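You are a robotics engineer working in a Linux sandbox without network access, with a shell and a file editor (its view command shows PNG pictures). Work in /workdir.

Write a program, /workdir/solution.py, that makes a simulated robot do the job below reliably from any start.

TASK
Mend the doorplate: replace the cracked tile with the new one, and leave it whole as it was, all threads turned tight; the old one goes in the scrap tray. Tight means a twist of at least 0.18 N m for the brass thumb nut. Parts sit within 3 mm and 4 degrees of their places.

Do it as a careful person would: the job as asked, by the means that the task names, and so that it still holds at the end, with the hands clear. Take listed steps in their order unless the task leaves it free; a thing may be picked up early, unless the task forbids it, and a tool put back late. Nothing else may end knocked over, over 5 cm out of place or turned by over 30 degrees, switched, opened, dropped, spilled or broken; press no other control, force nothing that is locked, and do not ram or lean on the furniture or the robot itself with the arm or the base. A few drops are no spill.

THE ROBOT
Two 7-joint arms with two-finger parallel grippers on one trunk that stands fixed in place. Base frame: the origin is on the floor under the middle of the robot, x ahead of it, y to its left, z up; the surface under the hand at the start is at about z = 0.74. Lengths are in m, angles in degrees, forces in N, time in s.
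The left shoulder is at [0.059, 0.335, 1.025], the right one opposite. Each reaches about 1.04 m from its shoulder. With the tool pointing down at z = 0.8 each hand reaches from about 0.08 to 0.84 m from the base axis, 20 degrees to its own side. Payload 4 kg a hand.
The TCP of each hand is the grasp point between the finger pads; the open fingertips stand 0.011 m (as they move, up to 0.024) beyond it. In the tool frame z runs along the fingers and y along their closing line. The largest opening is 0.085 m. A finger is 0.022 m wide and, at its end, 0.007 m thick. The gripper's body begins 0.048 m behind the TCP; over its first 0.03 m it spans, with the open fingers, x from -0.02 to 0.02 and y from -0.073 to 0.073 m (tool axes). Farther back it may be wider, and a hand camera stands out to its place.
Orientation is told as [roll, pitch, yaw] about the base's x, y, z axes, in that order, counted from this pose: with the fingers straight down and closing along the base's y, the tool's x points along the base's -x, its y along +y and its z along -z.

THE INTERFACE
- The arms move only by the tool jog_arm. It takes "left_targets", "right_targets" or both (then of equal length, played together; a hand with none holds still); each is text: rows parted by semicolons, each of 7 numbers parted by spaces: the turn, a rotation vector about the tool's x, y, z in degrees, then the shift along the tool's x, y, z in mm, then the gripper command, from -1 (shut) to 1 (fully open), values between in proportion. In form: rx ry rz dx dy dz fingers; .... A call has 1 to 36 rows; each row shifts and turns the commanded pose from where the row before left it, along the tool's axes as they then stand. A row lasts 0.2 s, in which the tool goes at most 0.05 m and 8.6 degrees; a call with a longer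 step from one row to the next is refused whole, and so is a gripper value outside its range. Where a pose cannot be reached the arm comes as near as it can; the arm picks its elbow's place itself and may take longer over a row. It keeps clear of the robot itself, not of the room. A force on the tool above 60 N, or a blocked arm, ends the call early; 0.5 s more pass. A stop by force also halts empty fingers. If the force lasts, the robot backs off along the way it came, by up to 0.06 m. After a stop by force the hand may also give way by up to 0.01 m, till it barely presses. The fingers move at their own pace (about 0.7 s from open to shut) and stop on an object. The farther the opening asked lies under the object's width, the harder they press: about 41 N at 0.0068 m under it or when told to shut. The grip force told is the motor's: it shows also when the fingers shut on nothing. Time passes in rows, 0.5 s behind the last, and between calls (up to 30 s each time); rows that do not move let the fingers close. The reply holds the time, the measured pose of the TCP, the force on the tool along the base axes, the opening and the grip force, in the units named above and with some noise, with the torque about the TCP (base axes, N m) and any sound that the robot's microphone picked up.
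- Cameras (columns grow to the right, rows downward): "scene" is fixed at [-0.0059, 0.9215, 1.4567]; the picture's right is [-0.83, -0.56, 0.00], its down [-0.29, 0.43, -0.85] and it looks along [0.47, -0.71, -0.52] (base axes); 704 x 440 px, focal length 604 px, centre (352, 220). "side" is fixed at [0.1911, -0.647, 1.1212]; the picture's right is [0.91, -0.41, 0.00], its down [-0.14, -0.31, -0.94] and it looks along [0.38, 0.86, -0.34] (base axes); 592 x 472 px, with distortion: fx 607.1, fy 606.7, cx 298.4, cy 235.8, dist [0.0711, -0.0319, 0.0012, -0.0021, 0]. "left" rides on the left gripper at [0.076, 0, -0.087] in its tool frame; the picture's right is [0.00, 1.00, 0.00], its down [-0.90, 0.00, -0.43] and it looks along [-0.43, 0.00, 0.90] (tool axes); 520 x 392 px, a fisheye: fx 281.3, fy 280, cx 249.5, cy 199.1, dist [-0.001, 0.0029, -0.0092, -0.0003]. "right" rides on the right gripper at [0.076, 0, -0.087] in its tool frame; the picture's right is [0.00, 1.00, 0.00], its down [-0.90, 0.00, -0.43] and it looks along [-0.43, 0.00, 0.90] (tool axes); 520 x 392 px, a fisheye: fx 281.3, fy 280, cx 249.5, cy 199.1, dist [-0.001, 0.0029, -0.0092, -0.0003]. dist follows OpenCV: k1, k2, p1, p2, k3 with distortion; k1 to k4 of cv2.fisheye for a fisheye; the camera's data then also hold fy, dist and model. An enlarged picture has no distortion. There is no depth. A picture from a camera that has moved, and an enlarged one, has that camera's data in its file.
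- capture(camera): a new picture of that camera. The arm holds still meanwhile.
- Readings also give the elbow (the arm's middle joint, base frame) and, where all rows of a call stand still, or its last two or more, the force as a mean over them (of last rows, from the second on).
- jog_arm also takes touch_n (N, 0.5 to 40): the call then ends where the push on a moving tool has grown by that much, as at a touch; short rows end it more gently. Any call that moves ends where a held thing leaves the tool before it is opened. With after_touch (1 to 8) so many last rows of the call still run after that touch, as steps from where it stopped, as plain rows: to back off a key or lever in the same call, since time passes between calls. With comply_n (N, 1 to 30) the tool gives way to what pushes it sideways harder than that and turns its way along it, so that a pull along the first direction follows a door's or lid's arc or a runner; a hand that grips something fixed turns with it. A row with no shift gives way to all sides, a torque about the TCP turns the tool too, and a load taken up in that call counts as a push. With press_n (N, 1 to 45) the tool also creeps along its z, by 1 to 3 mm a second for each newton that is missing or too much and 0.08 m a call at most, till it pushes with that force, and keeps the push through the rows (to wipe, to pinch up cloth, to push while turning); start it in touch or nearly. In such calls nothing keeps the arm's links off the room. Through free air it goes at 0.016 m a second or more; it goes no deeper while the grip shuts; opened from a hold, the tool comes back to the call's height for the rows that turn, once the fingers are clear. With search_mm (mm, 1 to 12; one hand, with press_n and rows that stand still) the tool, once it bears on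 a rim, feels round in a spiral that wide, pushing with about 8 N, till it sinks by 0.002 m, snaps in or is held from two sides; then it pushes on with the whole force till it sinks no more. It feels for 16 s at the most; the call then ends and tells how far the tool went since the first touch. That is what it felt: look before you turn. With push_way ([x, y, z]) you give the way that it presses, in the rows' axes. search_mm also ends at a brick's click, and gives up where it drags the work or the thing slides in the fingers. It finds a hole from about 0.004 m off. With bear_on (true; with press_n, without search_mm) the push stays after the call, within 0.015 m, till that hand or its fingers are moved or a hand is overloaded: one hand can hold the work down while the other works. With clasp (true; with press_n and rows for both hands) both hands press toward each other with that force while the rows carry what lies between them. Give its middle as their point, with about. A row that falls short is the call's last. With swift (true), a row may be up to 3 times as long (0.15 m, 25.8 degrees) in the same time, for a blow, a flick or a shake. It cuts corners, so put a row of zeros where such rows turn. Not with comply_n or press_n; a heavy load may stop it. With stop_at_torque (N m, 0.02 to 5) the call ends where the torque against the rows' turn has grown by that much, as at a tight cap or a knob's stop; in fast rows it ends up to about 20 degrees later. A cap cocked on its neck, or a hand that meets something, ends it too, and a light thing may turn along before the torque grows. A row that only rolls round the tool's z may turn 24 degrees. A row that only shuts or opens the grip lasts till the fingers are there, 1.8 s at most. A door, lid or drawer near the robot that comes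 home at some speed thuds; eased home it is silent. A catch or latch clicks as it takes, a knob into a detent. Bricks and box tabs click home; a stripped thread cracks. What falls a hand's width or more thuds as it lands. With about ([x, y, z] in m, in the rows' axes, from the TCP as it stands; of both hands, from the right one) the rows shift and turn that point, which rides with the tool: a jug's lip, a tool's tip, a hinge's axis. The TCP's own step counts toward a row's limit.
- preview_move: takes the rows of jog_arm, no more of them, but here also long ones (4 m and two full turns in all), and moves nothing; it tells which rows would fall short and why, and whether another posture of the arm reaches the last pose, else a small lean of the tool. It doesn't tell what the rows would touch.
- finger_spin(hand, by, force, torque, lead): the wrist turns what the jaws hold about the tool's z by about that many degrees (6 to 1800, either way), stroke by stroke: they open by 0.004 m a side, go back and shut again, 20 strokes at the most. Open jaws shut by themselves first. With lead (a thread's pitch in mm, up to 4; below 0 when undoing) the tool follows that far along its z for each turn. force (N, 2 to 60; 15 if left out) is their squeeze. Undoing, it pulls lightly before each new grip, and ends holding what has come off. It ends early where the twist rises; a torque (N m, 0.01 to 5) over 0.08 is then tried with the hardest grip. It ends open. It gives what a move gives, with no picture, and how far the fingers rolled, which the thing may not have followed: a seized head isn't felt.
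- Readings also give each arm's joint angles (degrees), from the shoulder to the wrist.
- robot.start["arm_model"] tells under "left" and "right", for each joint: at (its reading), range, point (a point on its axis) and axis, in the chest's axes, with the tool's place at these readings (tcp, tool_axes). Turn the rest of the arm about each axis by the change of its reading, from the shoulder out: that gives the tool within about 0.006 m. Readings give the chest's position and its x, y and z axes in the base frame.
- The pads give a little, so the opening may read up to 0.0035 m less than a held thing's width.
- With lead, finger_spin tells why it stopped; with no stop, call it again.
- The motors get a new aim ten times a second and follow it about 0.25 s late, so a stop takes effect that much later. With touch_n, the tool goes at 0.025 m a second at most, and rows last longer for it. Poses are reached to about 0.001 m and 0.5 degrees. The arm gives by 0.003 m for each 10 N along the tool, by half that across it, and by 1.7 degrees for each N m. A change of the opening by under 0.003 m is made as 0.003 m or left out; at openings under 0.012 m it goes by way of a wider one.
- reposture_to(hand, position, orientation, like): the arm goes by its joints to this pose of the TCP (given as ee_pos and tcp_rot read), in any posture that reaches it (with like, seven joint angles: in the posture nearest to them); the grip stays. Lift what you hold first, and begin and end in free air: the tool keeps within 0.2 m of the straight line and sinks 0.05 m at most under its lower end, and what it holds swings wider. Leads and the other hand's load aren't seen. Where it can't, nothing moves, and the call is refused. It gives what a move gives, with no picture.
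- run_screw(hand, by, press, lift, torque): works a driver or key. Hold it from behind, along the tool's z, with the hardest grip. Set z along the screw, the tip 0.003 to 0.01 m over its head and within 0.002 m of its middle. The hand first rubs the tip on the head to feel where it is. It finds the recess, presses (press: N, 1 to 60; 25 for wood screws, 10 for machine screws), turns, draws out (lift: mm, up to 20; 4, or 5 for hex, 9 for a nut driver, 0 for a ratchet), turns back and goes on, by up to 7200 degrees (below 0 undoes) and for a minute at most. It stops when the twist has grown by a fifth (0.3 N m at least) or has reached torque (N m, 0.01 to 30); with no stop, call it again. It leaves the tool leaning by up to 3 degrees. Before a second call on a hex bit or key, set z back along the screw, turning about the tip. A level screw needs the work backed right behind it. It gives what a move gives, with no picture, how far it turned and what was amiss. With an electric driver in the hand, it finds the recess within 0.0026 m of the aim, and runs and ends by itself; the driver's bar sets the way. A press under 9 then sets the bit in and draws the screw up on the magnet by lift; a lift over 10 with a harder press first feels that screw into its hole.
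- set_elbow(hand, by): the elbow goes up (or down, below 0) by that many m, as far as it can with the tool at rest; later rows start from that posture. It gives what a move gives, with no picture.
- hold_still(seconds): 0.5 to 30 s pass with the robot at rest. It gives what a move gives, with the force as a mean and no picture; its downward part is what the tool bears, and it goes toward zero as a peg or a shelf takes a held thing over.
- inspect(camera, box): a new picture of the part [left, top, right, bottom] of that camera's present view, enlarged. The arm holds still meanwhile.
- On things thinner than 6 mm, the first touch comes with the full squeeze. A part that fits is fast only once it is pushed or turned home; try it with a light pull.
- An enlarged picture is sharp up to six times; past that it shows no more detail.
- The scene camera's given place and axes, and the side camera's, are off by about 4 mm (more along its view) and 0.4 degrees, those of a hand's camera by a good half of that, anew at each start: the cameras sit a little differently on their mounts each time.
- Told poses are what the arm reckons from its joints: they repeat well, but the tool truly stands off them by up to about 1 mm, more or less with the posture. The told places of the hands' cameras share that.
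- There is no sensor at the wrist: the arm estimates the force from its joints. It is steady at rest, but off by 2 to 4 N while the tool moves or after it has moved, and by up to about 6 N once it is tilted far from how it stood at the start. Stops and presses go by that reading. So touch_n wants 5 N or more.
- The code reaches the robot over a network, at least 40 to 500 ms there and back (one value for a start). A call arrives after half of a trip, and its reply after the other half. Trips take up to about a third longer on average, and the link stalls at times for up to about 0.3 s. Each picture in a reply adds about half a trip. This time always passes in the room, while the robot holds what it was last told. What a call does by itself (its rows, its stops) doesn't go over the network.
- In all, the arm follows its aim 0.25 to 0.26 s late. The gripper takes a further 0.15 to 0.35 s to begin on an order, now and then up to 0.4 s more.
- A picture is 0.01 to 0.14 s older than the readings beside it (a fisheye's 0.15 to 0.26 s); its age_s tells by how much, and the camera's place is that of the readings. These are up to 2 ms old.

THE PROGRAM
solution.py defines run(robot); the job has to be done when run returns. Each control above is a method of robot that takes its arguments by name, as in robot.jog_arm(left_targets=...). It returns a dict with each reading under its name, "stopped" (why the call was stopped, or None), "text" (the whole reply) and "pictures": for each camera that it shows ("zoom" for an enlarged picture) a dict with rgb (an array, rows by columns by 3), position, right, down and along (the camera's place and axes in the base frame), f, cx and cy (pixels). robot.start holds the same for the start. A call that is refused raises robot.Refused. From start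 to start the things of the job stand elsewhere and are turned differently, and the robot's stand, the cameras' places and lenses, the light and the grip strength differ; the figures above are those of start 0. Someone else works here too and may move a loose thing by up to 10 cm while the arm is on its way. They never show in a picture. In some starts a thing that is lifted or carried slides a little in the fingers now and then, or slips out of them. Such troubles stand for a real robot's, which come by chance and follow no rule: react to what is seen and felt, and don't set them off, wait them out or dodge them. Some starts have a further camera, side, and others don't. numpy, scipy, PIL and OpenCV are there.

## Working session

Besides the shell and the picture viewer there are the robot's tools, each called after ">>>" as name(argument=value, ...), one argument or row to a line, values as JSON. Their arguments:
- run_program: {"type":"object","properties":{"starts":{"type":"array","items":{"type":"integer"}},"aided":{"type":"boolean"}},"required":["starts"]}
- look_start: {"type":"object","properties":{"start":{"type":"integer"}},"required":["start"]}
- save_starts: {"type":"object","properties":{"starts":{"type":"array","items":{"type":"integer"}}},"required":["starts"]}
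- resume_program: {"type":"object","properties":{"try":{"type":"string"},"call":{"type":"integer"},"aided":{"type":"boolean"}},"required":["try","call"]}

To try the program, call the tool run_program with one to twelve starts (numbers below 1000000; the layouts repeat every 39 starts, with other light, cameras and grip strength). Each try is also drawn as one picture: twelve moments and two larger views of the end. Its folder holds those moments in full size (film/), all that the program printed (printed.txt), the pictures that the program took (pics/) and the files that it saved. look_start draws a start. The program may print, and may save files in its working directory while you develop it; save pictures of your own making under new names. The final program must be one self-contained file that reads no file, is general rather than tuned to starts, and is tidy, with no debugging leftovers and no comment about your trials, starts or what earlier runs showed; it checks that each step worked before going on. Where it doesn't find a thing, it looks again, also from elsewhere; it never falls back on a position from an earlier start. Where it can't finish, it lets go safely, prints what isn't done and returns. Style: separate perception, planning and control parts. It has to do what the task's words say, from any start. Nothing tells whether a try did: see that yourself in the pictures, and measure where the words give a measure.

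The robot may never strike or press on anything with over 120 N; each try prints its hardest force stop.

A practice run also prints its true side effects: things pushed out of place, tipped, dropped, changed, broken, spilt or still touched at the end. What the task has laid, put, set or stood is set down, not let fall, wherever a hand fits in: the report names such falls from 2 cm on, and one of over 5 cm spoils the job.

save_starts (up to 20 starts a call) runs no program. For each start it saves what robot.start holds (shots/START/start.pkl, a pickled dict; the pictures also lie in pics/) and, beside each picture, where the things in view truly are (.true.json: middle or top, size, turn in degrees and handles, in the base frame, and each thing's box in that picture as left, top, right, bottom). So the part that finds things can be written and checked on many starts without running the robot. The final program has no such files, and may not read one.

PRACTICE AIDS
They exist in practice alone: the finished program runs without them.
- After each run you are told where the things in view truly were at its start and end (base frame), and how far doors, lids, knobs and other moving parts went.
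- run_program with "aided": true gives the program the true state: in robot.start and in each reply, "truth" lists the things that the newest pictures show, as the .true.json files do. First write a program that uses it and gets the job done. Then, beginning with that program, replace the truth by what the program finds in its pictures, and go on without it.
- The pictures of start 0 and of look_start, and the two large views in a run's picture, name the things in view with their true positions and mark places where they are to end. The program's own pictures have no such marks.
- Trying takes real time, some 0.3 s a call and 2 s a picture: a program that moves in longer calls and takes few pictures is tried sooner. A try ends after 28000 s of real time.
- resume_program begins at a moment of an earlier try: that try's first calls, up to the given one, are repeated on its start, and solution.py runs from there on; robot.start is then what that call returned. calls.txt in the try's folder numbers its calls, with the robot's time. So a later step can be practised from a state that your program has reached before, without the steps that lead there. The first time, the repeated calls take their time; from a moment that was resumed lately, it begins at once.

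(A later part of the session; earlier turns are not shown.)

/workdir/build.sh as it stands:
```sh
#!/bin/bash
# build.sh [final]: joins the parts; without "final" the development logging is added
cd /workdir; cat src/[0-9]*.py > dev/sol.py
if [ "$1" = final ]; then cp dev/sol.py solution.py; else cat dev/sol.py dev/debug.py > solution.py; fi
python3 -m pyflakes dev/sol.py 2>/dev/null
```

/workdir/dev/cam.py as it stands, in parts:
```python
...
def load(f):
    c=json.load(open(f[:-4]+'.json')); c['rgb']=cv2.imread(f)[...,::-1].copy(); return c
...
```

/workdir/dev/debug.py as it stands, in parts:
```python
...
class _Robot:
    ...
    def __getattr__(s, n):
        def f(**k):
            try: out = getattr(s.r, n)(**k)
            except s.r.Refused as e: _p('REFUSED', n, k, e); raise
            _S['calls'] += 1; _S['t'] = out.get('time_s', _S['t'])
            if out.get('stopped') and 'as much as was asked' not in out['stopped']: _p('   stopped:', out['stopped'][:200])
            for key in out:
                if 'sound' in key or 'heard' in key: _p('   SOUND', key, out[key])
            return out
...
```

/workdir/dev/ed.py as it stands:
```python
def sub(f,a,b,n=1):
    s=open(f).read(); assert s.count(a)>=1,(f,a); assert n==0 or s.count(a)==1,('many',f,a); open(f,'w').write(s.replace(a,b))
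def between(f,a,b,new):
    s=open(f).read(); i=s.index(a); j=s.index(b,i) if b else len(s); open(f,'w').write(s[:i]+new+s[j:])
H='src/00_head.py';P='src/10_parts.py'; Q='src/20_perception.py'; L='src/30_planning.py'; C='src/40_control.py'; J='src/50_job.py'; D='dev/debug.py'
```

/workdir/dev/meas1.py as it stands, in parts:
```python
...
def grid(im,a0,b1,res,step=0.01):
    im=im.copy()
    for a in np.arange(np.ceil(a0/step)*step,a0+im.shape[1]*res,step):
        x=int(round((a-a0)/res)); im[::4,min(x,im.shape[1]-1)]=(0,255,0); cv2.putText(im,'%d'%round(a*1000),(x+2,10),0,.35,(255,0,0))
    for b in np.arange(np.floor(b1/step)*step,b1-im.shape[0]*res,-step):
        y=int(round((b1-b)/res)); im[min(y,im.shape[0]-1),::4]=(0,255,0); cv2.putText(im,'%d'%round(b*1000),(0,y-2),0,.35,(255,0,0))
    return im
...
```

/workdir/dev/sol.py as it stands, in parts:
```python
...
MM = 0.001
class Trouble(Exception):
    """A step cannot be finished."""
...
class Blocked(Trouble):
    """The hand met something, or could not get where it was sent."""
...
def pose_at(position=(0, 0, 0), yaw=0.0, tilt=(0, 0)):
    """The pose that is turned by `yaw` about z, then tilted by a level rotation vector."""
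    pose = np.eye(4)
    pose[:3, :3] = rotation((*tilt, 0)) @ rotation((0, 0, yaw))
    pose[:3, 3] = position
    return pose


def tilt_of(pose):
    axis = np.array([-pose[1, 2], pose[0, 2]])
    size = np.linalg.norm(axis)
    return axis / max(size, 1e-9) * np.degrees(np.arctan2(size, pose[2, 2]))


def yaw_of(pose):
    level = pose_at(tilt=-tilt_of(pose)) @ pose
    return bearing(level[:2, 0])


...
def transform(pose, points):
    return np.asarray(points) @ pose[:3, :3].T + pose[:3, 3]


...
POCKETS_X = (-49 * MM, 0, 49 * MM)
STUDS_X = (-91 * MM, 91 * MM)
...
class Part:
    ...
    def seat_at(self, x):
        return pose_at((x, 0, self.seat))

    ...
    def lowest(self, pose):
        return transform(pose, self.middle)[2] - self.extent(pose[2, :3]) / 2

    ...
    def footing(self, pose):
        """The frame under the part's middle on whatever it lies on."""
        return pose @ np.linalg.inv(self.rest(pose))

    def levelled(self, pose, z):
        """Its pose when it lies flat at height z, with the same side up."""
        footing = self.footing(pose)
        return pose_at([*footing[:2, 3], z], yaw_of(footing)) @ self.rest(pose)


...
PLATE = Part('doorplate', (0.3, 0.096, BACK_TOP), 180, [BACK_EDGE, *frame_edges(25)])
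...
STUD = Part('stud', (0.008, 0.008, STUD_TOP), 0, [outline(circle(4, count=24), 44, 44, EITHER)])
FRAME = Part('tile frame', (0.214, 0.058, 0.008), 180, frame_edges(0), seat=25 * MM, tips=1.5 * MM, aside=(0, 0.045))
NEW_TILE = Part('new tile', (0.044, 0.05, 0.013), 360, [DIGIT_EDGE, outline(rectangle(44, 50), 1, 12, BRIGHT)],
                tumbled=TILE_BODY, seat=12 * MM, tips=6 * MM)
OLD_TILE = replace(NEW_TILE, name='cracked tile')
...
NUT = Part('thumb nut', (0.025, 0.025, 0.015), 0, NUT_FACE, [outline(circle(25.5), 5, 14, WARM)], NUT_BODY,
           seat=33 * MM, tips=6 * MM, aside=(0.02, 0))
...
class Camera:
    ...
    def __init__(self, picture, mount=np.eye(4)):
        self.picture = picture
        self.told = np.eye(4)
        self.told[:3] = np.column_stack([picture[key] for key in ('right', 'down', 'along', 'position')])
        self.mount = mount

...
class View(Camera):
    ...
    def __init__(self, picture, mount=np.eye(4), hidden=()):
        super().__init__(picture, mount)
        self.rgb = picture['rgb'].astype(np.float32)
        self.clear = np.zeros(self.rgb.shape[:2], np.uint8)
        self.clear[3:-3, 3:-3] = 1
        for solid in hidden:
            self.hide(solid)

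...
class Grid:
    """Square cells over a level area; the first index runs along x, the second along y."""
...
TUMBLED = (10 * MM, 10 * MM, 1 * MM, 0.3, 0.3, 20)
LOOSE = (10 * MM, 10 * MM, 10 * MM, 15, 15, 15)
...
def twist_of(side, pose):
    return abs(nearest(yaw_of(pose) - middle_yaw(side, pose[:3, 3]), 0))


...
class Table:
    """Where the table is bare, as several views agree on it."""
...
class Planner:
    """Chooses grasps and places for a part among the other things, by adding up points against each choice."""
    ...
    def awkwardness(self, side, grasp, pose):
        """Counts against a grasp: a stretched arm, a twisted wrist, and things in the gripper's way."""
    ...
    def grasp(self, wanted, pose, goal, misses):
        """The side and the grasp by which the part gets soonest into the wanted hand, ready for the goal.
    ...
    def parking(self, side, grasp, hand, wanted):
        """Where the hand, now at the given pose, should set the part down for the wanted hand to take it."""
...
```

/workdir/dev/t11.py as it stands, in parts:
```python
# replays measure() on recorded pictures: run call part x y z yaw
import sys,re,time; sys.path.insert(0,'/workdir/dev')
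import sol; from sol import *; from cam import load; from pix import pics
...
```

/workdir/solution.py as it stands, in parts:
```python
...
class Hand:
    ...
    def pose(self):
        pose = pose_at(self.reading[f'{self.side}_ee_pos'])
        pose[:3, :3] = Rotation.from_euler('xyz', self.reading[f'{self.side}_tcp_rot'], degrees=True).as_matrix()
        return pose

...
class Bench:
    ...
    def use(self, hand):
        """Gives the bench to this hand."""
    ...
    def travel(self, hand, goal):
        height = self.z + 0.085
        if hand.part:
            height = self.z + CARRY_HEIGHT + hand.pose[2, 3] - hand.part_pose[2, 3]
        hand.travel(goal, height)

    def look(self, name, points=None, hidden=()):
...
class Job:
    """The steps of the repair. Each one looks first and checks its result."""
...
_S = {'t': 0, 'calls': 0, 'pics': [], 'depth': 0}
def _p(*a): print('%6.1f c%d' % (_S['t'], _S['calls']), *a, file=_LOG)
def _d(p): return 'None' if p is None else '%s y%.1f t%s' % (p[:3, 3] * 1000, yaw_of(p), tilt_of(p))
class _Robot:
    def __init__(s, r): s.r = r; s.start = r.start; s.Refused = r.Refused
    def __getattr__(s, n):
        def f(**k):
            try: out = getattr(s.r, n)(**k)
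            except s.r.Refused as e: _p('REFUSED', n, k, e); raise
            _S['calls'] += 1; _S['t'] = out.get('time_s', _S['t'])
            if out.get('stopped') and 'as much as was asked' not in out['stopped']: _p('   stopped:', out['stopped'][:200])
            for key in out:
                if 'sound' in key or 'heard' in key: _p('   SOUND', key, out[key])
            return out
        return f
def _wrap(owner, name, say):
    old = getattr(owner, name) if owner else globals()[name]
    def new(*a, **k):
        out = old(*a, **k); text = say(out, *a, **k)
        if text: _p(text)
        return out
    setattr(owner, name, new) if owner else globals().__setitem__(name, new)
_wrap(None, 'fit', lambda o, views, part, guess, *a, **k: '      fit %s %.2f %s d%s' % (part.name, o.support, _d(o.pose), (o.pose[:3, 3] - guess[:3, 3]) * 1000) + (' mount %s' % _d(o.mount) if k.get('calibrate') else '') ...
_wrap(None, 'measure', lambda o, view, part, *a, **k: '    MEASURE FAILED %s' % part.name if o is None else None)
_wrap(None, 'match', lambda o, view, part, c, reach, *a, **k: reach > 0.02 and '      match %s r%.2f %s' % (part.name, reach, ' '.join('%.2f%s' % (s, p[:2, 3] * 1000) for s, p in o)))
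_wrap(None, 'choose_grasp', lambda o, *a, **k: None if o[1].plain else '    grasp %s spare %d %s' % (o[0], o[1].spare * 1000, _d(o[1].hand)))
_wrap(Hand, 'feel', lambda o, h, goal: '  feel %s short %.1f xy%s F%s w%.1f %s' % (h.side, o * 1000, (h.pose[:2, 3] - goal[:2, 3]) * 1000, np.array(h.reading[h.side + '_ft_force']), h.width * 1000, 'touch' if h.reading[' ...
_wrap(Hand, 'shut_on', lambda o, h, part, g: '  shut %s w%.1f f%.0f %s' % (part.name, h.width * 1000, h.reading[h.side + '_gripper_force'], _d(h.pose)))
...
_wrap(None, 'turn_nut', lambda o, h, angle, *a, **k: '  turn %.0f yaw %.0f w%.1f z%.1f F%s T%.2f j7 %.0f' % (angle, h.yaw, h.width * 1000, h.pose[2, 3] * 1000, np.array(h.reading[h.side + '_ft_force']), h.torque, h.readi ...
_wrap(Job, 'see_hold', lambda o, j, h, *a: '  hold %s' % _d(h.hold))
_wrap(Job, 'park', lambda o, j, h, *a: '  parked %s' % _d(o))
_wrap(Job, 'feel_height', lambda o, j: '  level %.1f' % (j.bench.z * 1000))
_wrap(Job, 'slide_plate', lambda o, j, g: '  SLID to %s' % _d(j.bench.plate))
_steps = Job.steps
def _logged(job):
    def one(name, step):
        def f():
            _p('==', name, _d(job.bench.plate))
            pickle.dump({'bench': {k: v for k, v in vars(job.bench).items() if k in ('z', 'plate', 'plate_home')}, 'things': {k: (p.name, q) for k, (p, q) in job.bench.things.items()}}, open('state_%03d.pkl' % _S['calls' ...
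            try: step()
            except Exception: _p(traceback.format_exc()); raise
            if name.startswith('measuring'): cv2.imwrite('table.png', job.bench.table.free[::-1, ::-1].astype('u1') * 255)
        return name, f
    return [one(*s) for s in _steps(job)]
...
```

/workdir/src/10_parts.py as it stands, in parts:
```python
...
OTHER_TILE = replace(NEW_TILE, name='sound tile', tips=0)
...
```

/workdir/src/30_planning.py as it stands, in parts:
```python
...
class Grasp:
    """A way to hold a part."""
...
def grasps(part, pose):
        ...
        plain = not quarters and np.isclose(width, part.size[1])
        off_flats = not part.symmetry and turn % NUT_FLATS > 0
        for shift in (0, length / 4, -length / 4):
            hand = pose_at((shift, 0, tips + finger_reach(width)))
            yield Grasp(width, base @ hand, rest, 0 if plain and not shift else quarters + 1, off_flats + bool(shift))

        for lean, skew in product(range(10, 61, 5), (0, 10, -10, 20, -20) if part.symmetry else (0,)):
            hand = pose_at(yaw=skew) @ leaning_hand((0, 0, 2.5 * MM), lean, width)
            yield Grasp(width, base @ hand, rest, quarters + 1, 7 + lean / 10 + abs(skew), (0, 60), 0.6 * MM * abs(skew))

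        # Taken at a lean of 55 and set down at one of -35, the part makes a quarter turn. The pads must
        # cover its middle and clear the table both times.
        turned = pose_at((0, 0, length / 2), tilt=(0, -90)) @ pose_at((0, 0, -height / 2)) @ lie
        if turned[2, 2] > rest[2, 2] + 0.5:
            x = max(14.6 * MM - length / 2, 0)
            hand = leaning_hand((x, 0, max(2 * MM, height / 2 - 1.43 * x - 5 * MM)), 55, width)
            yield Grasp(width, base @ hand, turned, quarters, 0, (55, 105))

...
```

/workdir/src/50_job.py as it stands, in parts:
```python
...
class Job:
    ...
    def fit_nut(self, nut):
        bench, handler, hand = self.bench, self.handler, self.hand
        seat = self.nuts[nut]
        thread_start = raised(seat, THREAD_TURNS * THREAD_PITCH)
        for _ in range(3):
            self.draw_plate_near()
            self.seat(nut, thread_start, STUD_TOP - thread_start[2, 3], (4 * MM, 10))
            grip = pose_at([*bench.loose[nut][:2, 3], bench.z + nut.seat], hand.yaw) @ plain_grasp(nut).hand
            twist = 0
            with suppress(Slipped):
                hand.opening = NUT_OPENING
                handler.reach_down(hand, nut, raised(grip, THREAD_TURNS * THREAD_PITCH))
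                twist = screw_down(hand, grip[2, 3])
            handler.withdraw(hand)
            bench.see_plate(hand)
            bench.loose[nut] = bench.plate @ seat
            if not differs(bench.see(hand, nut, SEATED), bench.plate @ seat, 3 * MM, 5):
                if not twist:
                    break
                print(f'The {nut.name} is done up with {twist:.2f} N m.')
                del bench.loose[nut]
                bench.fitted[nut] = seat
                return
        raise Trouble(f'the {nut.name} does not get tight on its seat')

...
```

```bash
cd /workdir; cat > /tmp/e.py <<'E'
import sys; sys.path.insert(0,'dev')
from ed import *
sub(J,"""        if hand.part:
            self.bench.loose[hand.part] = hand.part_pose
        if hand.part or hand.opening < hand.width + 4 * MM:
""","""        if hand.part or hand.opening < hand.width - 1 * MM:
""")
sub(J,"""            twist = 0
            with suppress(Slipped):
""","""            twist = 0
            bench.use(hand)
            with suppress(Slipped):
""")
between(D,"_wrap(None, 'choose_grasp'","_wrap(Hand, 'feel'","""_wrap(Planner, 'grasp', lambda o, pl, wanted, pose, *a: '  GRASP %s %s steps %d effort %.1f awk %.1f twist %.0f w%.0f hand %s' % (pl.part.name, o[0], o[1].steps, o[1].effort, pl.awkwardness(*o, pose), twist_of(o[0], pose @ o[1].hand), o[1].width * 1000, _d(pose @ o[1].hand)))
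_wrap(Planner, 'parking', lambda o, pl, side, g, *a: '  parking %s hand %s' % (_pp(pl.part, o), _d(o @ g.hand)))
_wrap(Bench, 'see', lambda o, b, h, part, *a: '  see %s %s' % (part.name, _pp(part, o)))
_wrap(Hand, 'rest', lambda o, h: '  rest %s %s' % (h.side, _j(h)))
_wrap(Handler, 'recover', lambda o, j, h, part, t: '  RECOVERED from: %s' % t)
""")
sub(D,"class _Robot:","""def _pp(part, p): return 'mid %s low %.1f up%s foot %s' % (transform(p, part.middle) * 1000, part.lowest(p) * 1000, p[:3, 2] * 10, _d(part.footing(p)).split('] ', 1)[1])
def _j(h): return 'j%s' % np.round(h.reading[h.side + '_joint angles']).astype(int)
class _Robot:""")
sub(D,"'touch' if h.reading['stopped'] else ''))","('touch ' if h.reading['stopped'] else '') + _j(h)))")
sub(D,"_wrap(Job, 'see_hold'","_wrap(Handler, 'see_hold'")
sub(D,"_wrap(Job, 'park', lambda o, j, h, *a: '  parked %s' % _d(o))\n","")
between(D,"            pickle.dump(","            try: step()","")
sub(D,"_wrap(None, 'fit', lambda o, views, part, guess, *a, **k: '      fit %s %.2f %s d%s'","_wrap(None, 'fit', lambda o, views, part, guess, *a, **k: (a[0] is not TUMBLED and (o.support > 0.4 or a[0] is not LOOSE)) and '      fit %s %.2f %s d%s'")
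sub(D,"_steps = Job.steps","""_blocked = Blocked.__init__
def _say_blocked(s, m): Trouble.__init__(s, m); _p('BLOCKED', m, *[(_j(h), _d(h.pose), 'aim', _d(h.aim)) for h in _S['job'].bench.hands.values() if h.side in m])
Blocked.__init__ = _say_blocked
_steps = Job.steps""")
sub(D,"def _logged(job):\n","def _logged(job):\n    _S['job'] = job\n")
E
python3 /tmp/e.py; ./build.sh; python3 -c "
import ast;ast.parse(open('solution.py').read())"; awk 'length>120{print FILENAME": "FNR": "length}' src/*.py
cat > dev/t13.py <<'E'
import sys,time; sys.path.insert(0,'/workdir/dev')
from sol import *
np.set_printoptions(precision=1,suppress=True,linewidth=200)
def _d(p): return '%s y%.1f t%s' % (p[:3, 3] * 1000, yaw_of(p), tilt_of(p))
plate=pose_at((.55,-.05,.74),-80)
T=Table.__new__(Table); T.grid=Grid(plate[:2,3],.42,3*MM); T.z=.74; T.free=(T.grid.xy[...,0]>.3)&(T.grid.xy[...,0]<.95)&(abs(T.grid.xy[...,1])<.45)
things={PLATE:plate,**{replace(STUD):plate@STUD.seat_at(x) for x in STUDS_X},**{replace(OTHER_TILE):plate@OLD_TILE.seat_at(x) for x in POCKETS_X}}
def chain(part,pose):
    pl=Planner(part,T,things); print('==',part.name,_d(pose))
    for _ in range(5):
        t=time.time(); side,g=pl.grasp('right',pose,None,[]); h=pose@g.hand
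        print('  %.1fs'%(time.time()-t),side,'steps',g.steps,'eff %.1f awk %.1f tw %.0f w%.0f'%(g.effort,pl.awkwardness(side,g,pose),twist_of(side,h),g.width*1e3),_d(h))
        if not g.steps and side=='right': break
        t=time.time(); pose=pl.parking(side,g,h,'right'); print('     park %.1fs'%(time.time()-t),'mid',transform(pose,part.middle)*1e3,'up',pose[:3,2],'hand',_d(pose@g.hand),'awk %.1f'%pl.awkwardness(side,g,pose),'tw %.0f'%twist_of(side,pose@g.hand))
def lying(part,xy,yaw,tilt): return part.levelled(pose_at((*xy,.74),yaw)@pose_at(tilt=tilt),.74)
chain(NUT,lying(NUT,(.42,0),0,(0,0)))
chain(NUT,lying(NUT,(.487,-.06),0,(0,0)))
for y in (0,45,90,180,270): chain(NUT,lying(NUT,(.42,0),y,(0,90)))
chain(NUT,lying(NUT,(.42,0),0,(0,180)))
chain(NEW_TILE,lying(NEW_TILE,(.42,0),20,(0,180)))
chain(NEW_TILE,lying(NEW_TILE,(.93,-.1),20,(0,0)))
chain(NEW_TILE,lying(NEW_TILE,(.5,.45),20,(0,0)))
chain(NEW_TILE,lying(NEW_TILE,(.476,-.06),-80,(0,0)))
chain(FRAME,lying(FRAME,(.468,-.06),-80,(0,0)))
E
python3 dev/t13.py
```

```text
src/30_planning.py: 105: 121
== thumb nut [420.   0. 740.] y0.0 t[-0.  0.]
  0.1s right steps 0 eff 0.0 awk 0.0 tw 2 w25 [420.    0.  770.1] y-135.0 t[-0.  0.]
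== thumb nut [487. -60. 740.] y0.0 t[-0.  0.]
  0.1s right steps 0 eff 0.0 awk 0.0 tw 33 w25 [487.  -60.  770.1] y180.0 t[-0.  0.]
== thumb nut [420.   -0.  752.5] y0.0 t[ 0. 90.]
  0.0s right steps 2 eff 0.0 awk 0.0 tw 42 w25 [427.5  -0.  769.1] y180.0 t[0. 0.]
     park 0.1s mid [418.   -2.  752.5] up [ 0.7 -0.7  0. ] hand [418.   -2.  769.1] y135.0 t[-0. -0.] awk 0.2 tw 88
  0.0s right steps 1 eff 0.0 awk 0.3 tw 95 w25 [432.5 -16.5 764.8] y-45.0 t[38.9 38.9]
     park 0.1s mid [418.   -2.  747.5] up [0. 0. 1.] hand [409.3   6.7 768. ] y-45.0 t[-24.7 -24.7] awk 0.3 tw 91
  0.1s right steps 0 eff 0.0 awk 0.0 tw 2 w25 [418.   -2.  770.1] y-135.0 t[-0.  0.]
== thumb nut [420.   -0.  752.5] y45.0 t[-63.6  63.6]
  0.0s left steps 1 eff 0.0 awk 0.3 tw 95 w25 [439.8  19.8 764.8] y45.0 t[-38.9  38.9]
     park 0.1s mid [418.   -2.  747.5] up [-0.  0.  1.] hand [409.3 -10.7 768. ] y45.0 t[ 24.7 -24.7] awk 0.3 tw 90
  0.1s right steps 0 eff 0.0 awk 0.0 tw 2 w25 [418.   -2.  770.1] y-135.0 t[-0. -0.]
== thumb nut [420.    0.  752.5] y90.0 t[-90.   0.]
  0.0s right steps 2 eff 0.0 awk 0.0 tw 43 w15 [420.    7.5 769.5] y180.0 t[-0.  0.]
     park 0.1s mid [418.   -2.  752.5] up [-0.7  0.7  0. ] hand [418.   -2.  769.5] y-135.0 t[0. 0.] awk 0.0 tw 2
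  0.0s right steps 1 eff 0.0 awk 0.3 tw 90 w25 [403.5  12.5 764.8] y135.0 t[-38.9 -38.9]
     park 0.1s mid [418.   -2.  747.5] up [-0. -0.  1.] hand [426.7 -10.7 768. ] y135.0 t[24.7 24.7] awk 0.2 tw 86
  0.1s right steps 0 eff 0.0 awk 0.0 tw 2 w25 [418.   -2.  770.1] y-135.0 t[ 0. -0.]
== thumb nut [420.    0.  752.5] y-180.0 t[ -0. -90.]
  0.0s right steps 2 eff 0.0 awk 0.0 tw 43 w25 [412.5   0.  769.1] y180.0 t[-0.  0.]
     park 0.1s mid [418.   -2.  752.5] up [-1.   0.3  0. ] hand [418.   -2.  769.1] y165.0 t[0. 0.] awk 0.0 tw 58
  0.0s right steps 1 eff 0.0 awk 0.3 tw 60 w25 [398.2   3.3 764.8] y165.0 t[-14.2 -53.1]
     park 0.1s mid [430.   -2.  747.5] up [-0. -0.  1.] hand [441.9  -5.2 768. ] y165.0 t[ 9.1 33.8] awk 0.0 tw 56
  0.1s right steps 0 eff 0.0 awk 0.0 tw 12 w25 [430.   -2.  770.1] y-150.0 t[ 0. -0.]
== thumb nut [420.    0.  752.5] y-90.0 t[90. -0.]
  0.0s right steps 2 eff 0.0 awk 0.0 tw 42 w15 [420.   -7.5 769.5] y180.0 t[-0.  0.]
     park 0.1s mid [418.   -2.  752.5] up [ 0.3 -1.   0. ] hand [418.   -2.  769.5] y-165.0 t[-0. -0.] awk 0.0 tw 28
  0.0s right steps 1 eff 0.0 awk 0.1 tw 64 w25 [423.3 -21.8 764.8] y-75.0 t[53.1 14.2]
     park 0.1s mid [418.   10.  747.5] up [0. 0. 1.] hand [414.8  21.9 768. ] y-75.0 t[-33.8  -9.1] awk 0.0 tw 60
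  0.1s right steps 0 eff 0.0 awk 0.0 tw 16 w25 [418.   10.  770.1] y-120.0 t[-0.  0.]
== thumb nut [420.   0. 755.] y180.0 t[-0. -0.]
  0.1s right steps 2 eff 0.0 awk 0.1 tw 64 w25 [424.  -15.  764.8] y-75.0 t[53.1 14.2]
     park 0.1s mid [418.   -2.  752.5] up [ 0.3 -1.  -0. ] hand [413.5  14.7 768. ] y-75.0 t[-33.8  -9.1] awk 0.0 tw 60
  0.0s right steps 1 eff 0.0 awk 0.1 tw 64 w25 [423.3 -21.8 764.8] y-75.0 t[53.1 14.2]
     park 0.1s mid [418.   10.  747.5] up [0. 0. 1.] hand [414.8  21.9 768. ] y-75.0 t[-33.8  -9.1] awk 0.0 tw 60
  0.1s right steps 0 eff 0.0 awk 0.0 tw 14 w25 [418.   10.  770.1] y-150.0 t[-0.  0.]
== new tile [420.   0. 753.] y-160.0 t[ 0. -0.]
  0.1s right steps 2 eff 0.0 awk 0.1 tw 68 w44 [424.  -11.1 763.7] y-70.0 t[51.7 18.8]
     park 0.1s mid [418.  -2. 765.] up [ 0.3 -0.9 -0. ] hand [412.1  14.1 776.8] y-70.0 t[-32.9 -12. ] awk 0.1 tw 65
  0.1s right steps 1 eff 0.0 awk 0.1 tw 69 w44 [424.8 -20.7 770.1] y-70.0 t[51.7 18.8]
     park 0.1s mid [418.   10.  746.5] up [0. 0. 1.] hand [416.3  14.8 766.4] y-70.0 t[-32.9 -12. ] awk 0.1 tw 66
  0.1s right steps 0 eff 0.0 awk 0.0 tw 24 w50 [418.   10.  767.1] y-160.0 t[-0.  0.]
== new tile [ 930. -100.  740.] y20.0 t[-0.  0.]
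  0.1s right steps 1 eff 11.5 awk 0.2 tw 5 w50 [ 923.3 -102.4  765.2] y-160.0 t[ 15.4 -42.3]
     park 1.1s mid [ 718.  -158.   746.5] up [0. 0. 1.] hand [ 711.3 -160.4  765.2] y-160.0 t[ 15.4 -42.3] awk 0.0 tw 5
  0.1s right steps 0 eff 0.0 awk 0.0 tw 5 w50 [ 718.  -158.   767.1] y-160.0 t[-0.  0.]
== new tile [500. 450. 740.] y20.0 t[-0.  0.]
  0.1s left steps 0 eff 0.0 awk 0.0 tw 5 w50 [500.  450.  767.1] y-160.0 t[-0.  0.]
     park 0.5s mid [406.  250.  746.5] up [0. 0. 1.] hand [406.  250.  767.1] y-160.0 t[-0.  0.] awk 0.0 tw 34
  0.1s right steps 0 eff 0.0 awk 0.0 tw 39 w50 [406.  250.  767.1] y-160.0 t[-0.  0.]
== new tile [476. -60. 740.] y-80.0 t[-0.  0.]
  0.1s right steps 1 eff 0.0 awk 0.0 tw 23 w44 [476.  -60.  768.1] y-170.0 t[-0.  0.]
     park 0.1s mid [442.  -62.  746.5] up [0. 0. 1.] hand [442.  -62.  768.1] y-170.0 t[-0.  0.] awk 0.0 tw 25
  0.1s right steps 0 eff 0.0 awk 0.1 tw 65 w50 [442.  -62.  767.1] y-80.0 t[-0.  0.]
== tile frame [468. -60. 740.] y-80.0 t[-0.  0.]
  0.0s right steps 1 eff 2.0 awk 0.0 tw 25 w11 [443.9 -64.3 766. ] y-170.0 t[-0.  0.]
     park 0.1s mid [442. -62. 744.] up [0. 0. 1.] hand [417.9 -66.3 766. ] y-170.0 t[-0.  0.] awk 0.0 tw 27
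  0.0s right steps 0 eff 0.0 awk 0.1 tw 65 w58 [442. -62. 761.] y-80.0 t[-0.  0.]
```

```bash
cd /workdir; cat > /tmp/e.py <<'E'
import sys; sys.path.insert(0,'dev')
from ed import *
sub(L,"""            yield Grasp(width, base @ hand, rest, quarters + 1, 7 + lean / 10 + abs(skew), (0, 60), 0.6 * MM * abs(skew))
""","""            effort = 7 + lean / 10 + abs(skew)
            yield Grasp(width, base @ hand, rest, quarters + 1, effort, (0, 60), 0.6 * MM * abs(skew))
""")
sub(D,"""            for key in out:
""","""            if out.get('pictures') and 'truth' in out: _S['truth'] = out['truth']
            for key in out:
""")
sub(D,"'  see %s %s' % (part.name, _pp(part, o)))","'  see %s %s%s' % (part.name, _pp(part, o), _truth(part, o)))")
sub(D,"def _j(h)","""def _truth(part, p):
    try:
        t = _S.get('truth') or []
        t = t['things'] if isinstance(t, dict) else t
        t = [x for x in t if part.name.split()[-1] in x['name'].split()[-1] and 'centre' in x]
        if not t: return ''
        m = transform(p, part.middle); x = min(t, key=lambda x: np.linalg.norm(x['centre'] - m))
        return '   TRUTH %s err %s tilt %s' % (x['name'][:7], (m - x['centre']) * 1000, x.get('tilt'))
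    except Exception as e: return ' ?%r' % e
def _j(h)""")
E
python3 /tmp/e.py; ./build.sh; python3 -c "
import json;d=json.load(open('shots/0/pics/000_right.true.json'));print(d['things'][:2])"
```

```text
[{'name': 'doorplate back', 'centre': [0.53, 0.012, 0.762], 'size': [0.3, 0.096, 0.044], 'yaw': -91.0, 'tilt': 0, 'foot_top_z': [0.74, 0.784], 'box': [296, 112, 472, 187]}, {'name': 'new tile', 'centre': [0.483, -0.213, 0.752], 'size': [0.044, 0.05, 0.013], 'yaw': -20.0, 'tilt': 13, 'foot_top_z': [0.74, 0.765], 'box': [221, 93, 269, 137]}]
```

>>> run_program(
  starts=[43,47,63,64],
  aided=true,
)

```text
start 43: the program ran to its end; ended at 1080 s after 537 calls; force stops 0; side effects: none; picture: runs/019_start43/film.png
truly, at the start (base frame, m): doorplate back middle [0.574, -0.12, 0.762], turned -95.0 degrees; new tile middle [0.559, -0.381, 0.754], turned -39.0 degrees; number five tile middle [0.579, -0.071, 0.758], turned -95.0 degrees; number three tile middle [0.57, -0.169, 0.758], turned -95.0 degrees; tile frame middle [0.574, -0.12, 0.769], turned -95.0 degrees; brass thumb nut middle [0.582, -0.03, 0.78], turned -95.0 degrees; brass thumb nut middle [0.566, -0.211, 0.78], turned -95.0 degrees; cracked tile middle [0.574, -0.12, 0.758], turned -95.0 degrees; scrap tray top [0.598, 0.166, 0.744], turned -96.0 degrees; scrap tray middle [0.598, 0.166, 0.752], turned -96.0 degrees; doorplate leaflet middle [0.817, -0.067, 0.873], turned -98.0 degrees; tile board middle [0.633, -0.454, 0.748], turned -91.0 degrees
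truly, at the end (base frame, m): doorplate back middle [0.574, -0.119, 0.762], turned -95.0 degrees; new tile middle [0.573, -0.118, 0.758], turned -95.0 degrees; number five tile middle [0.578, -0.069, 0.758], turned -95.0 degrees; number three tile middle [0.57, -0.168, 0.758], turned -94.0 degrees; tile frame middle [0.574, -0.119, 0.769], turned -95.0 degrees; brass thumb nut middle [0.582, -0.028, 0.78], turned -102.0 degrees; brass thumb nut middle [0.566, -0.209, 0.78], turned -101.0 degrees; cracked tile middle [0.598, 0.165, 0.75], turned -92.0 degrees; scrap tray top [0.598, 0.166, 0.744], turned -96.0 degrees; scrap tray middle [0.598, 0.166, 0.752], turned -96.0 degrees; tile board middle [0.633, -0.454, 0.748], turned -91.0 degrees
Trying again, because the fingers met something on their way down to the left thumb nut.
Trying again, because the fingers met something on their way down to the left thumb nut.
The left thumb nut is done up with 0.46 N m.
Trying again, because the fingers met something on their way down to the right thumb nut.
The right thumb nut is done up with 0.43 N m.
The doorplate is mended.
sim 1080 s, real 1788 s

start 47: the program ran to its end; ended at 1425 s after 994 calls; force stops 0; side effects: none; picture: runs/019_start47/film.png
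truly, at the start (base frame, m): doorplate back middle [0.568, -0.002, 0.762], turned -92.0 degrees; new tile middle [0.651, -0.203, 0.754], turned 51.0 degrees; number five tile middle [0.569, 0.047, 0.758], turned -92.0 degrees; number three tile middle [0.566, -0.051, 0.758], turned -92.0 degrees; tile frame middle [0.568, -0.002, 0.769], turned -92.0 degrees; brass thumb nut middle [0.571, 0.089, 0.78], turned -92.0 degrees; brass thumb nut middle [0.565, -0.093, 0.78], turned -92.0 degrees; cracked tile middle [0.568, -0.002, 0.758], turned -92.0 degrees; scrap tray top [0.635, 0.268, 0.744], turned -84.0 degrees; scrap tray middle [0.635, 0.268, 0.752], turned -84.0 degrees
truly, at the end (base frame, m): doorplate back middle [0.566, -0.002, 0.762], turned -91.0 degrees; new tile middle [0.566, -0.002, 0.758], turned -91.0 degrees; number five tile middle [0.567, 0.047, 0.758], turned -91.0 degrees; number three tile middle [0.566, -0.051, 0.758], turned -91.0 degrees; tile frame middle [0.509, -0.005, 0.76], turned -91.0 degrees; brass thumb nut middle [0.471, 0.082, 0.747], turned 179.0 degrees; brass thumb nut middle [0.471, -0.099, 0.747], turned 179.0 degrees; cracked tile middle [0.636, 0.27, 0.75], turned -91.0 degrees; scrap tray top [0.635, 0.268, 0.744], turned -84.0 degrees; scrap tray middle [0.635, 0.268, 0.752], turned -84.0 degrees; green plaque middle [0.221, -0.75, 0.957], turned -180.0 degrees; tile board middle [0.673, -0.347, 0.748], turned -90.0 degrees
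Trying again, because the tile frame slipped out of the fingers.
Trying again, because the tile frame slipped out of the fingers.
Trying again, because the tile frame slipped out of the fingers.
Trying again, because the fingers met something on their way down to the tile frame.
Trying again, because the fingers met something on their way down to the tile frame.
Trying again, because the fingers met something on their way down to the tile frame.
Trying again, because the fingers met something on their way down to the tile frame.
Trying again, because the fingers met something on their way down to the tile frame.
Stopped because the tile frame could not be brought to its place. Not done: fitting the frame, doing up the left thumb nut, doing up the right thumb nut, leaving the doorplate where it lay.
sim 1425 s, real 2170 s

start 63: the program ran to its end; ended at 1079 s after 591 calls; force stops 0; side effects: none; picture: runs/019_start63/film.png
truly, at the start (base frame, m): doorplate back middle [0.722, -0.082, 0.762], turned -50.0 degrees; new tile middle [0.902, -0.196, 0.754], turned 121.0 degrees; number five tile middle [0.69, -0.045, 0.758], turned -50.0 degrees; number three tile middle [0.753, -0.12, 0.758], turned -50.0 degrees; tile frame middle [0.722, -0.082, 0.769], turned -50.0 degrees; brass thumb nut middle [0.664, -0.012, 0.78], turned -50.0 degrees; brass thumb nut middle [0.78, -0.152, 0.78], turned -50.0 degrees; cracked tile middle [0.722, -0.082, 0.758], turned -50.0 degrees; scrap tray top [0.592, 0.181, 0.744], turned -17.0 degrees; scrap tray middle [0.592, 0.181, 0.752], turned -17.0 degrees
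truly, at the end (base frame, m): doorplate back middle [0.721, -0.083, 0.762], turned -50.0 degrees; new tile middle [0.721, -0.084, 0.758], turned -50.0 degrees; number five tile middle [0.691, -0.046, 0.758], turned -50.0 degrees; number three tile middle [0.753, -0.122, 0.758], turned -50.0 degrees; tile frame middle [0.722, -0.083, 0.769], turned -50.0 degrees; brass thumb nut middle [0.663, -0.013, 0.78], turned 121.0 degrees; brass thumb nut middle [0.78, -0.153, 0.78], turned 130.0 degrees; cracked tile middle [0.592, 0.181, 0.75], turned -64.0 degrees; scrap tray top [0.592, 0.181, 0.744], turned -17.0 degrees; scrap tray middle [0.592, 0.181, 0.752], turned -17.0 degrees
Trying again, because the fingers met something on their way down to the cracked tile.
The left thumb nut is done up with 0.31 N m.
Trying again, because the right thumb nut slipped out of the fingers.
The right thumb nut is done up with 0.42 N m.
The doorplate is mended.
sim 1079 s, real 1820 s

start 64: the program ran to its end; ended at 742 s after 330 calls; force stops 0; side effects: none; picture: runs/019_start64/film.png
truly, at the start (base frame, m): doorplate back middle [0.653, -0.106, 0.762], turned -45.0 degrees; new tile middle [0.963, -0.231, 0.754], turned 143.0 degrees; number five tile middle [0.619, -0.072, 0.758], turned -45.0 degrees; number three tile middle [0.688, -0.141, 0.758], turned -45.0 degrees; tile frame middle [0.653, -0.106, 0.769], turned -45.0 degrees; brass thumb nut middle [0.589, -0.042, 0.78], turned -45.0 degrees; brass thumb nut middle [0.718, -0.171, 0.78], turned -45.0 degrees; cracked tile middle [0.653, -0.106, 0.758], turned -45.0 degrees; scrap tray top [0.596, 0.161, 0.744], turned -49.0 degrees; scrap tray middle [0.596, 0.161, 0.752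], turned -49.0 degrees
truly, at the end (base frame, m): doorplate back middle [0.653, -0.106, 0.762], turned -44.0 degrees; new tile middle [0.45, -0.034, 0.746], turned -44.0 degrees; number five tile middle [0.617, -0.072, 0.758], turned -44.0 degrees; number three tile middle [0.688, -0.14, 0.758], turned -44.0 degrees; tile frame middle [0.558, -0.167, 0.744], turned -44.0 degrees; brass thumb nut middle [0.498, 0.013, 0.747], turned -135.0 degrees; brass thumb nut middle [0.725, -0.287, 0.747], turned -135.0 degrees; cracked tile middle [0.596, 0.161, 0.75], turned -44.0 degrees; scrap tray top [0.596, 0.161, 0.744], turned -49.0 degrees; scrap tray middle [0.596, 0.161, 0.752], turned -49.0 degrees
Stopped because the new tile does not go into its place. Not done: fitting the new tile, fitting the frame, doing up the left thumb nut, doing up the right thumb nut, leaving the doorplate where it lay.
sim 742 s, real 1217 s
```

```bash
cd /workdir; grep -v " turn \|      fit\|      match" runs/019_start64/log.txt | cut -c1-230 | sed -n '/putting the cracked/,$p' | head -70; echo; grep -B6 -A3 "RECOVERED" runs/019_start43/log.txt | grep -v "      fit" | cut -c1-230; grep -B8 -A6 "RECOVERED" runs/019_start63/log.txt | grep -v "      fit" | cut -c1-230
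```

```text
 414.0 c156 == putting the cracked tile in the scrap tray [ 652.6 -105.2  740.4] y-44.0 t[-0.  0.]
 417.9 c159   GRASP cracked tile right steps 0 effort 0.0 awk 0.1 twist 65 w50 hand [ 652.2 -105.5  779.5] y136.0 t[-0.  0.]
 421.8 c162   see cracked tile mid [ 652.2 -105.5  759.9] low 753.4 up[ 0.  0. 10.] foot y-44.1 t[-0.  0.]   TRUTH cracked err [-0.8  0.5  1.9] tilt 0
 428.6 c164   feel right short -0.1 xy[-0.   0.5] F[1.8 0.3 1.8] w60.0 j[ 11  61 -23  60  23  63 -78]
 430.2 c165   shut cracked tile w50.0 f32 [ 652.1 -105.1  780.5] y135.9 t[-0.1 -0.2]
 432.7 c166   parking mid [689.5   1.8 746.9] low 740.4 up[ 0.  0. 10.] foot y-44.1 t[-0.  0.] hand [689.5   1.8 767.5] y135.9 t[-0.  0.]
 438.8 c171   hold [ -0.2  -0.3 -27.7] y-179.9 t[ 0.2 -1.2]
 446.1 c173   feel right short 6.7 xy[ 0.4 -0.5] F[ 0.8 -0.3  2.4] w50.0 touch j[ 24  74 -22  29  23  78 -79]
 452.1 c178   see cracked tile mid [689.7   1.  747.6] low 741.1 up[ 0.  0. 10.] foot y-44.1 t[-0.  0.]   TRUTH cracked err [-0.3  0.   1.6] tilt 0
 452.1 c178   GRASP cracked tile left steps 0 effort 0.0 awk 1.9 twist 16 w50 hand [689.7   1.  768.2] y135.9 t[-0.  0.]
 463.3 c181   rest right j[ -7  -4  -5 121   0  64   2]
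 489.2 c193   see cracked tile mid [688.8   0.6 747.6] low 741.1 up[ 0.  0. 10.] foot y-44.3 t[-0.  0.]   TRUTH cracked err [-1.2 -0.4  1.6] tilt 0
 495.4 c195   feel left short 0.2 xy[-0.3 -0.5] F[1.6 2.  1.1] w60.4 j[ 23  75 -25  28  24  79  10]
 497.1 c196   shut cracked tile w50.0 f31 [688.6   0.2 768.7] y135.7 t[-0.  0.]
 504.2 c200   see scrap tray mid [594.9 161.4 752.4] low 740.4 up[ 0.  0. 10.] foot y130.5 t[-0.  0.]   TRUTH scrap t err [-1.1  0.4  0.4] tilt 0
 508.4 c203   hold [  0.3   0.7 -27.5] y179.8 t[ 0.1 -0.8]
 515.7 c205   feel left short 6.9 xy[ 0.4 -0.3] F[2.6 0.7 0.5] w50.0 touch j[  4  54 -25  81  26  50   8]
 521.6 c210   see cracked tile mid [595.5 161.5 751.6] low 745.1 up[ 0.  0. 10.] foot y-44.5 t[-0.  0.]   TRUTH cracked err [-0.5  0.5  1.6] tilt 0
 523.8 c212   see scrap tray mid [595.4 160.5 752.6] low 740.6 up[ 0.  0. 10.] foot y130.7 t[-0.  0.]   TRUTH scrap t err [-0.6 -0.5  0.6] tilt 0
 523.8 c212 == fitting the new tile [ 652.1 -105.3  740.4] y-44.2 t[-0.  0.]
 523.8 c212   GRASP new tile right steps 1 effort 22.5 awk 3.9 twist 34 w50 hand [ 958.6 -225.   772.6] y153.2 t[-25.9 -49.7]
 532.2 c215   rest left j[ -1  -4   0 121   0  64   1]
 539.6 c219   see new tile mid [ 962.8 -230.4  755.2] low 748.7 up[ 0.  0. 10.] foot y143.1 t[-0.  0.]   TRUTH new til err [-0.2  0.6  1.2] tilt 0
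 551.4 c225   feel right short -0.5 xy[-0.8 -0. ] F[-0.3  0.5  0.3] w67.2 j[ 24  82  23  34  37  34 -80]
 553.2 c226   shut new tile w53.6 f35 [ 953.5 -225.9  772.1] y153.2 t[-24.8 -49.1]
 555.9 c227   parking mid [ 737.5 -358.2  746.9] low 740.4 up[ 0.  0. 10.] foot y113.1 t[-0.  0.] hand [ 731.5 -349.   764. ] y123.1 t[-46.1 -30. ]
 565.1 c230   feel right short 6.0 xy[0.2 0.5] F[0.8 2.1 0.6] w53.2 touch j[  40   72   39   80   35   32 -115]
 571.4 c235   see new tile mid [ 737.2 -358.1  746.9] low 740.4 up[ 0.  0. 10.] foot y114.3 t[-0.  0.]   TRUTH new til err [0.2 0.9 0.9] tilt 0
 571.4 c235   GRASP new tile right steps 0 effort 0.0 awk 0.1 twist 64 w50 hand [ 737.2 -358.1  767.5] y114.3 t[-0.  0.]
 581.7 c238   rest right j[  4  -5   5 121   1  63   0]
 589.3 c243   see new tile mid [ 737.5 -358.6  747.9] low 741.4 up[ 0.  0. 10.] foot y114.6 t[-0.  0.]   TRUTH new til err [0.5 0.4 1.9] tilt 0
 595.7 c245   feel right short 0.1 xy[0.5 0.2] F[0.9 0.1 1.9] w59.6 j[  2  67  13  45 -13  70 -57]
 597.3 c246   shut new tile w50.0 f32 [ 738.  -358.4  768.7] y114.7 t[-0.2  0.1]
 607.8 c250   hold [ -1.   -0.4 -27.1] y-0.1 t[0.6 2. ]
 613.4 c253   feel right short 8.3 xy[-0.4 -0.9] F[0.6 0.9 3.1] w50.0 touch j[ 10  62 -26  60  27  64 100]
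 618.5 c257   hold [ -1.3  -0.3 -27.5] y0.1 t[0.9 2.1]
 624.0 c260   feel right short 8.9 xy[0.2 0.5] F[0.7 1.  1.2] w50.0 touch j[ 11  62 -26  59  28  65  99]
 629.1 c264   hold [ -1.1  -0.3 -27.1] y0.1 t[1.  2.2]
 635.0 c267   feel right short 9.4 xy[-0.2 -0. ] F[-0.3  1.6  2.4] w50.0 touch j[ 11  61 -26  60  28  65  99]
 640.0 c271   hold [ -1.2  -0.3 -27.5] y0.2 t[1.1 2.1]
 645.8 c274   feel right short 9.8 xy[-0.3  0.4] F[0.5 0.4 2.1] w50.0 touch j[ 11  62 -26  59  27  65  99]
 650.8 c278   hold [ -1.3  -0.1 -27.5] y0.3 t[1.2 2.3]
 656.6 c281   feel right short 8.1 xy[ 0.8 -0.2] F[-0.1  0.1  2. ] w50.0 touch j[ 11  62 -26  60  28  64  99]
 661.7 c285   hold [ -1.4  -0.2 -27.2] y0.4 t[1.3 2.2]
 670.2 c290   feel right short 11.8 xy[ 0.2 -0.3] F[ 0.1 -1.  -1.2] w50.0 touch j[ 12  62 -25  58  27  66  99]
 675.1 c294   hold [ -1.1  -0.5 -27.3] y0.3 t[1.3 2.2]
 681.0 c297   feel right short 8.3 xy[0.4 0.7] F[-1.   0.5  2.6] w50.0 touch j[ 11  62 -25  59  27  65  99]
 686.0 c301   hold [ -0.9  -0.1 -27.2] y0.3 t[1.4 2.2]
 692.1 c304   feel right short 10.6 xy[ 0.7 -0.3] F[-0.3  1.   2.7] w50.0 touch j[ 12  61 -25  59  27  65  99]
 697.1 c308   hold [ -1.1  -0.2 -27.3] y0.4 t[1.4 2.1]
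 705.6 c313   feel right short 8.6 xy[0.9 0.2] F[0.7 0.8 3.8] w50.0 touch j[ 12  62 -25  58  27  65  99]
 708.0 c314 Traceback (most recent call last):
  File "solution.py", line 1787, in f
    try: step()
         ~~~~^^
  File "solution.py", line 1659, in fit_new_tile
    self.fit_part(NEW_TILE, self.pocket, BACK_TOP)
    ~~~~~~~~~~~~~^^^^^^^^^^^^^^^^^^^^^^^^^^^^^^^^^
  File "solution.py", line 1654, in fit_part
    self.seat(part, seat, rim - part.seat)
    ~~~~~~~~~^^^^^^^^^^^^^^^^^^^^^^^^^^^^^
  File "solution.py", line 1651, in seat
    self.handler.bring(part, hand, deliver, seated, bench.plate @ seat if part.symmetry else None)
    ~~~~~~~~~~~~~~~~~~^^^^^^^^^^^^^^^^^^^^^^^^^^^^^^^^^^^^^^^^^^^^^^^^^^^^^^^^^^^^^^^^^^^^^^^^^^^^
  File "solution.py", line 1327, in bring
    deliver()
    ~~~~~~~^^
  File "solution.py", line 1646, in deliver
    self.handler.fit_in(hand, seat @ pose_at(yaw=turn), entry)
    ~~~~~~~~~~~~~~~~~~~^^^^^^^^^^^^^^^^^^^^^^^^^^^^^^^^^^^^^^^

 695.7 c357   see left thumb nut mid [488.4 -23.5 747.5] low 740.0 up[ 0.  0. 10.] foot y-117.8 t[-0.  0.]   TRUTH brass t err [-0.6  0.5  0.5] tilt 0
 695.7 c357   RECOVERED from: the fingers met something on their way down to the left thumb nut
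 695.7 c357   GRASP left thumb nut right steps 0 effort 0.0 awk 0.0 twist 26 w25 hand [488.4 -23.5 770. ] y-117.8 t[-0.  0.]
 700.3 c360   see left thumb nut mid [488.6 -23.5 747.4] low 739.9 up[ 0.  0. 10.] foot y-117.8 t[-0.  0.]   TRUTH brass t err [-0.4  0.5  0.4] tilt 0
 704.2 c362   feel right short 17.1 xy[-0.3 -0.1] F[-2.6  1.1  1.6] w34.8 touch j[ 24  48 -20  88  20  48  11]
 708.0 c366   see left thumb nut mid [488.5 -23.6 747.3] low 739.8 up[ 0.  0. 10.] foot y-117.8 t[-0.  0.]   TRUTH brass t err [-0.5  0.4  0.3] tilt 0
 708.0 c366   RECOVERED from: the fingers met something on their way down to the left thumb nut
 708.0 c366   GRASP left thumb nut right steps 0 effort 0.0 awk 0.1 twist 64 w25 hand [488.5 -23.6 769.9] y152.2 t[-0.  0.]
 713.1 c369   see left thumb nut mid [488.3 -23.3 747.5] low 740.0 up[ 0.  0. 10.] foot y-117.8 t[-0.  0.]   TRUTH brass t err [-0.7  0.7  0.5] tilt 0
--
 887.2 c447   see right thumb nut mid [ 476.9 -203.5  747.6] low 740.1 up[ 0.  0. 10.] foot y-116.8 t[-0.  0.]   TRUTH brass t err [-0.1  0.5  0.6] tilt 0
 887.2 c447   RECOVERED from: the fingers met something on their way down to the right thumb nut
 887.2 c447   GRASP right thumb nut right steps 0 effort 0.0 awk 0.0 twist 44 w25 hand [ 476.9 -203.5  770.2] y153.2 t[-0.  0.]
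 891.9 c450   see right thumb nut mid [ 476.7 -203.6  747.7] low 740.2 up[ 0.  0. 10.] foot y-116.8 t[-0.  0.]   TRUTH brass t err [-0.3  0.4  0.7] tilt 0
 393.8 c180   see cracked tile mid [ 662.7 -118.7  759.1] low 752.6 up[ 0.  0. 10.] foot y-48.2 t[-0.  0.]   TRUTH cracked err [0.7 0.3 1.1] tilt 0
 393.8 c180   RECOVERED from: the fingers met something on their way down to the cracked tile
 393.8 c180   GRASP cracked tile right steps 1 effort 1.0 awk 0.1 twist 67 w50 hand [ 670.  -126.9  779.7] y131.8 t[-0.  0.]
--
 879.1 c493   GRASP right thumb nut right steps 0 effort 0.0 awk 0.0 twist 9 w25 hand [ 626.4 -214.1  770.7] y-176.6 t[-0.  0.]
 883.6 c496   see right thumb nut mid [ 626.6 -214.   748.1] low 740.6 up[ 0.  0. 10.] foot y-131.6 t[-0.  0.]   TRUTH brass t err [1.6 0.  1.1] tilt 0
 888.6 c498   feel right short -0.1 xy[0.1 0.3] F[ 1.8 -0.8  0.2] w34.8 j[ -5  58 -34  76  34  56 -31]
 890.6 c499   shut right thumb nut w23.9 f36 [ 626.6 -213.8  770.4] y-176.7 t[0.1 0. ]
 892.4 c500    stopped: stopped in row 7 (right hand): the held thing left the tool; the commanded pose is now the measured one
 896.7 c505   see right thumb nut mid [ 626.3 -214.   748. ] low 740.5 up[ 0.  0. 10.] foot y-131.7 t[-0.  0.]   TRUTH brass t err [ 0.3 -0.   1. ] tilt 0
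 896.7 c505   RECOVERED from: the right thumb nut slipped out of the fingers
 896.7 c505   GRASP right thumb nut right steps 0 effort 0.0 awk 0.0 twist 9 w25 hand [ 626.3 -214.   770.5] y-176.7 t[-0.  0.]
 899.4 c508   see right thumb nut mid [ 626.5 -213.8  748.2] low 740.7 up[ 0.  0. 10.] foot y-131.7 t[-0.  0.]   TRUTH brass t err [0.5 0.2 1.2] tilt 0
 904.3 c510   feel right short -0.4 xy[0.3 0. ] F[ 1.7  0.6 -1.6] w35.6 j[ -5  58 -33  76  34  56 -31]
 906.2 c511   shut right thumb nut w23.9 f35 [ 626.7 -213.8  770.4] y-176.7 t[0. 0.]
```

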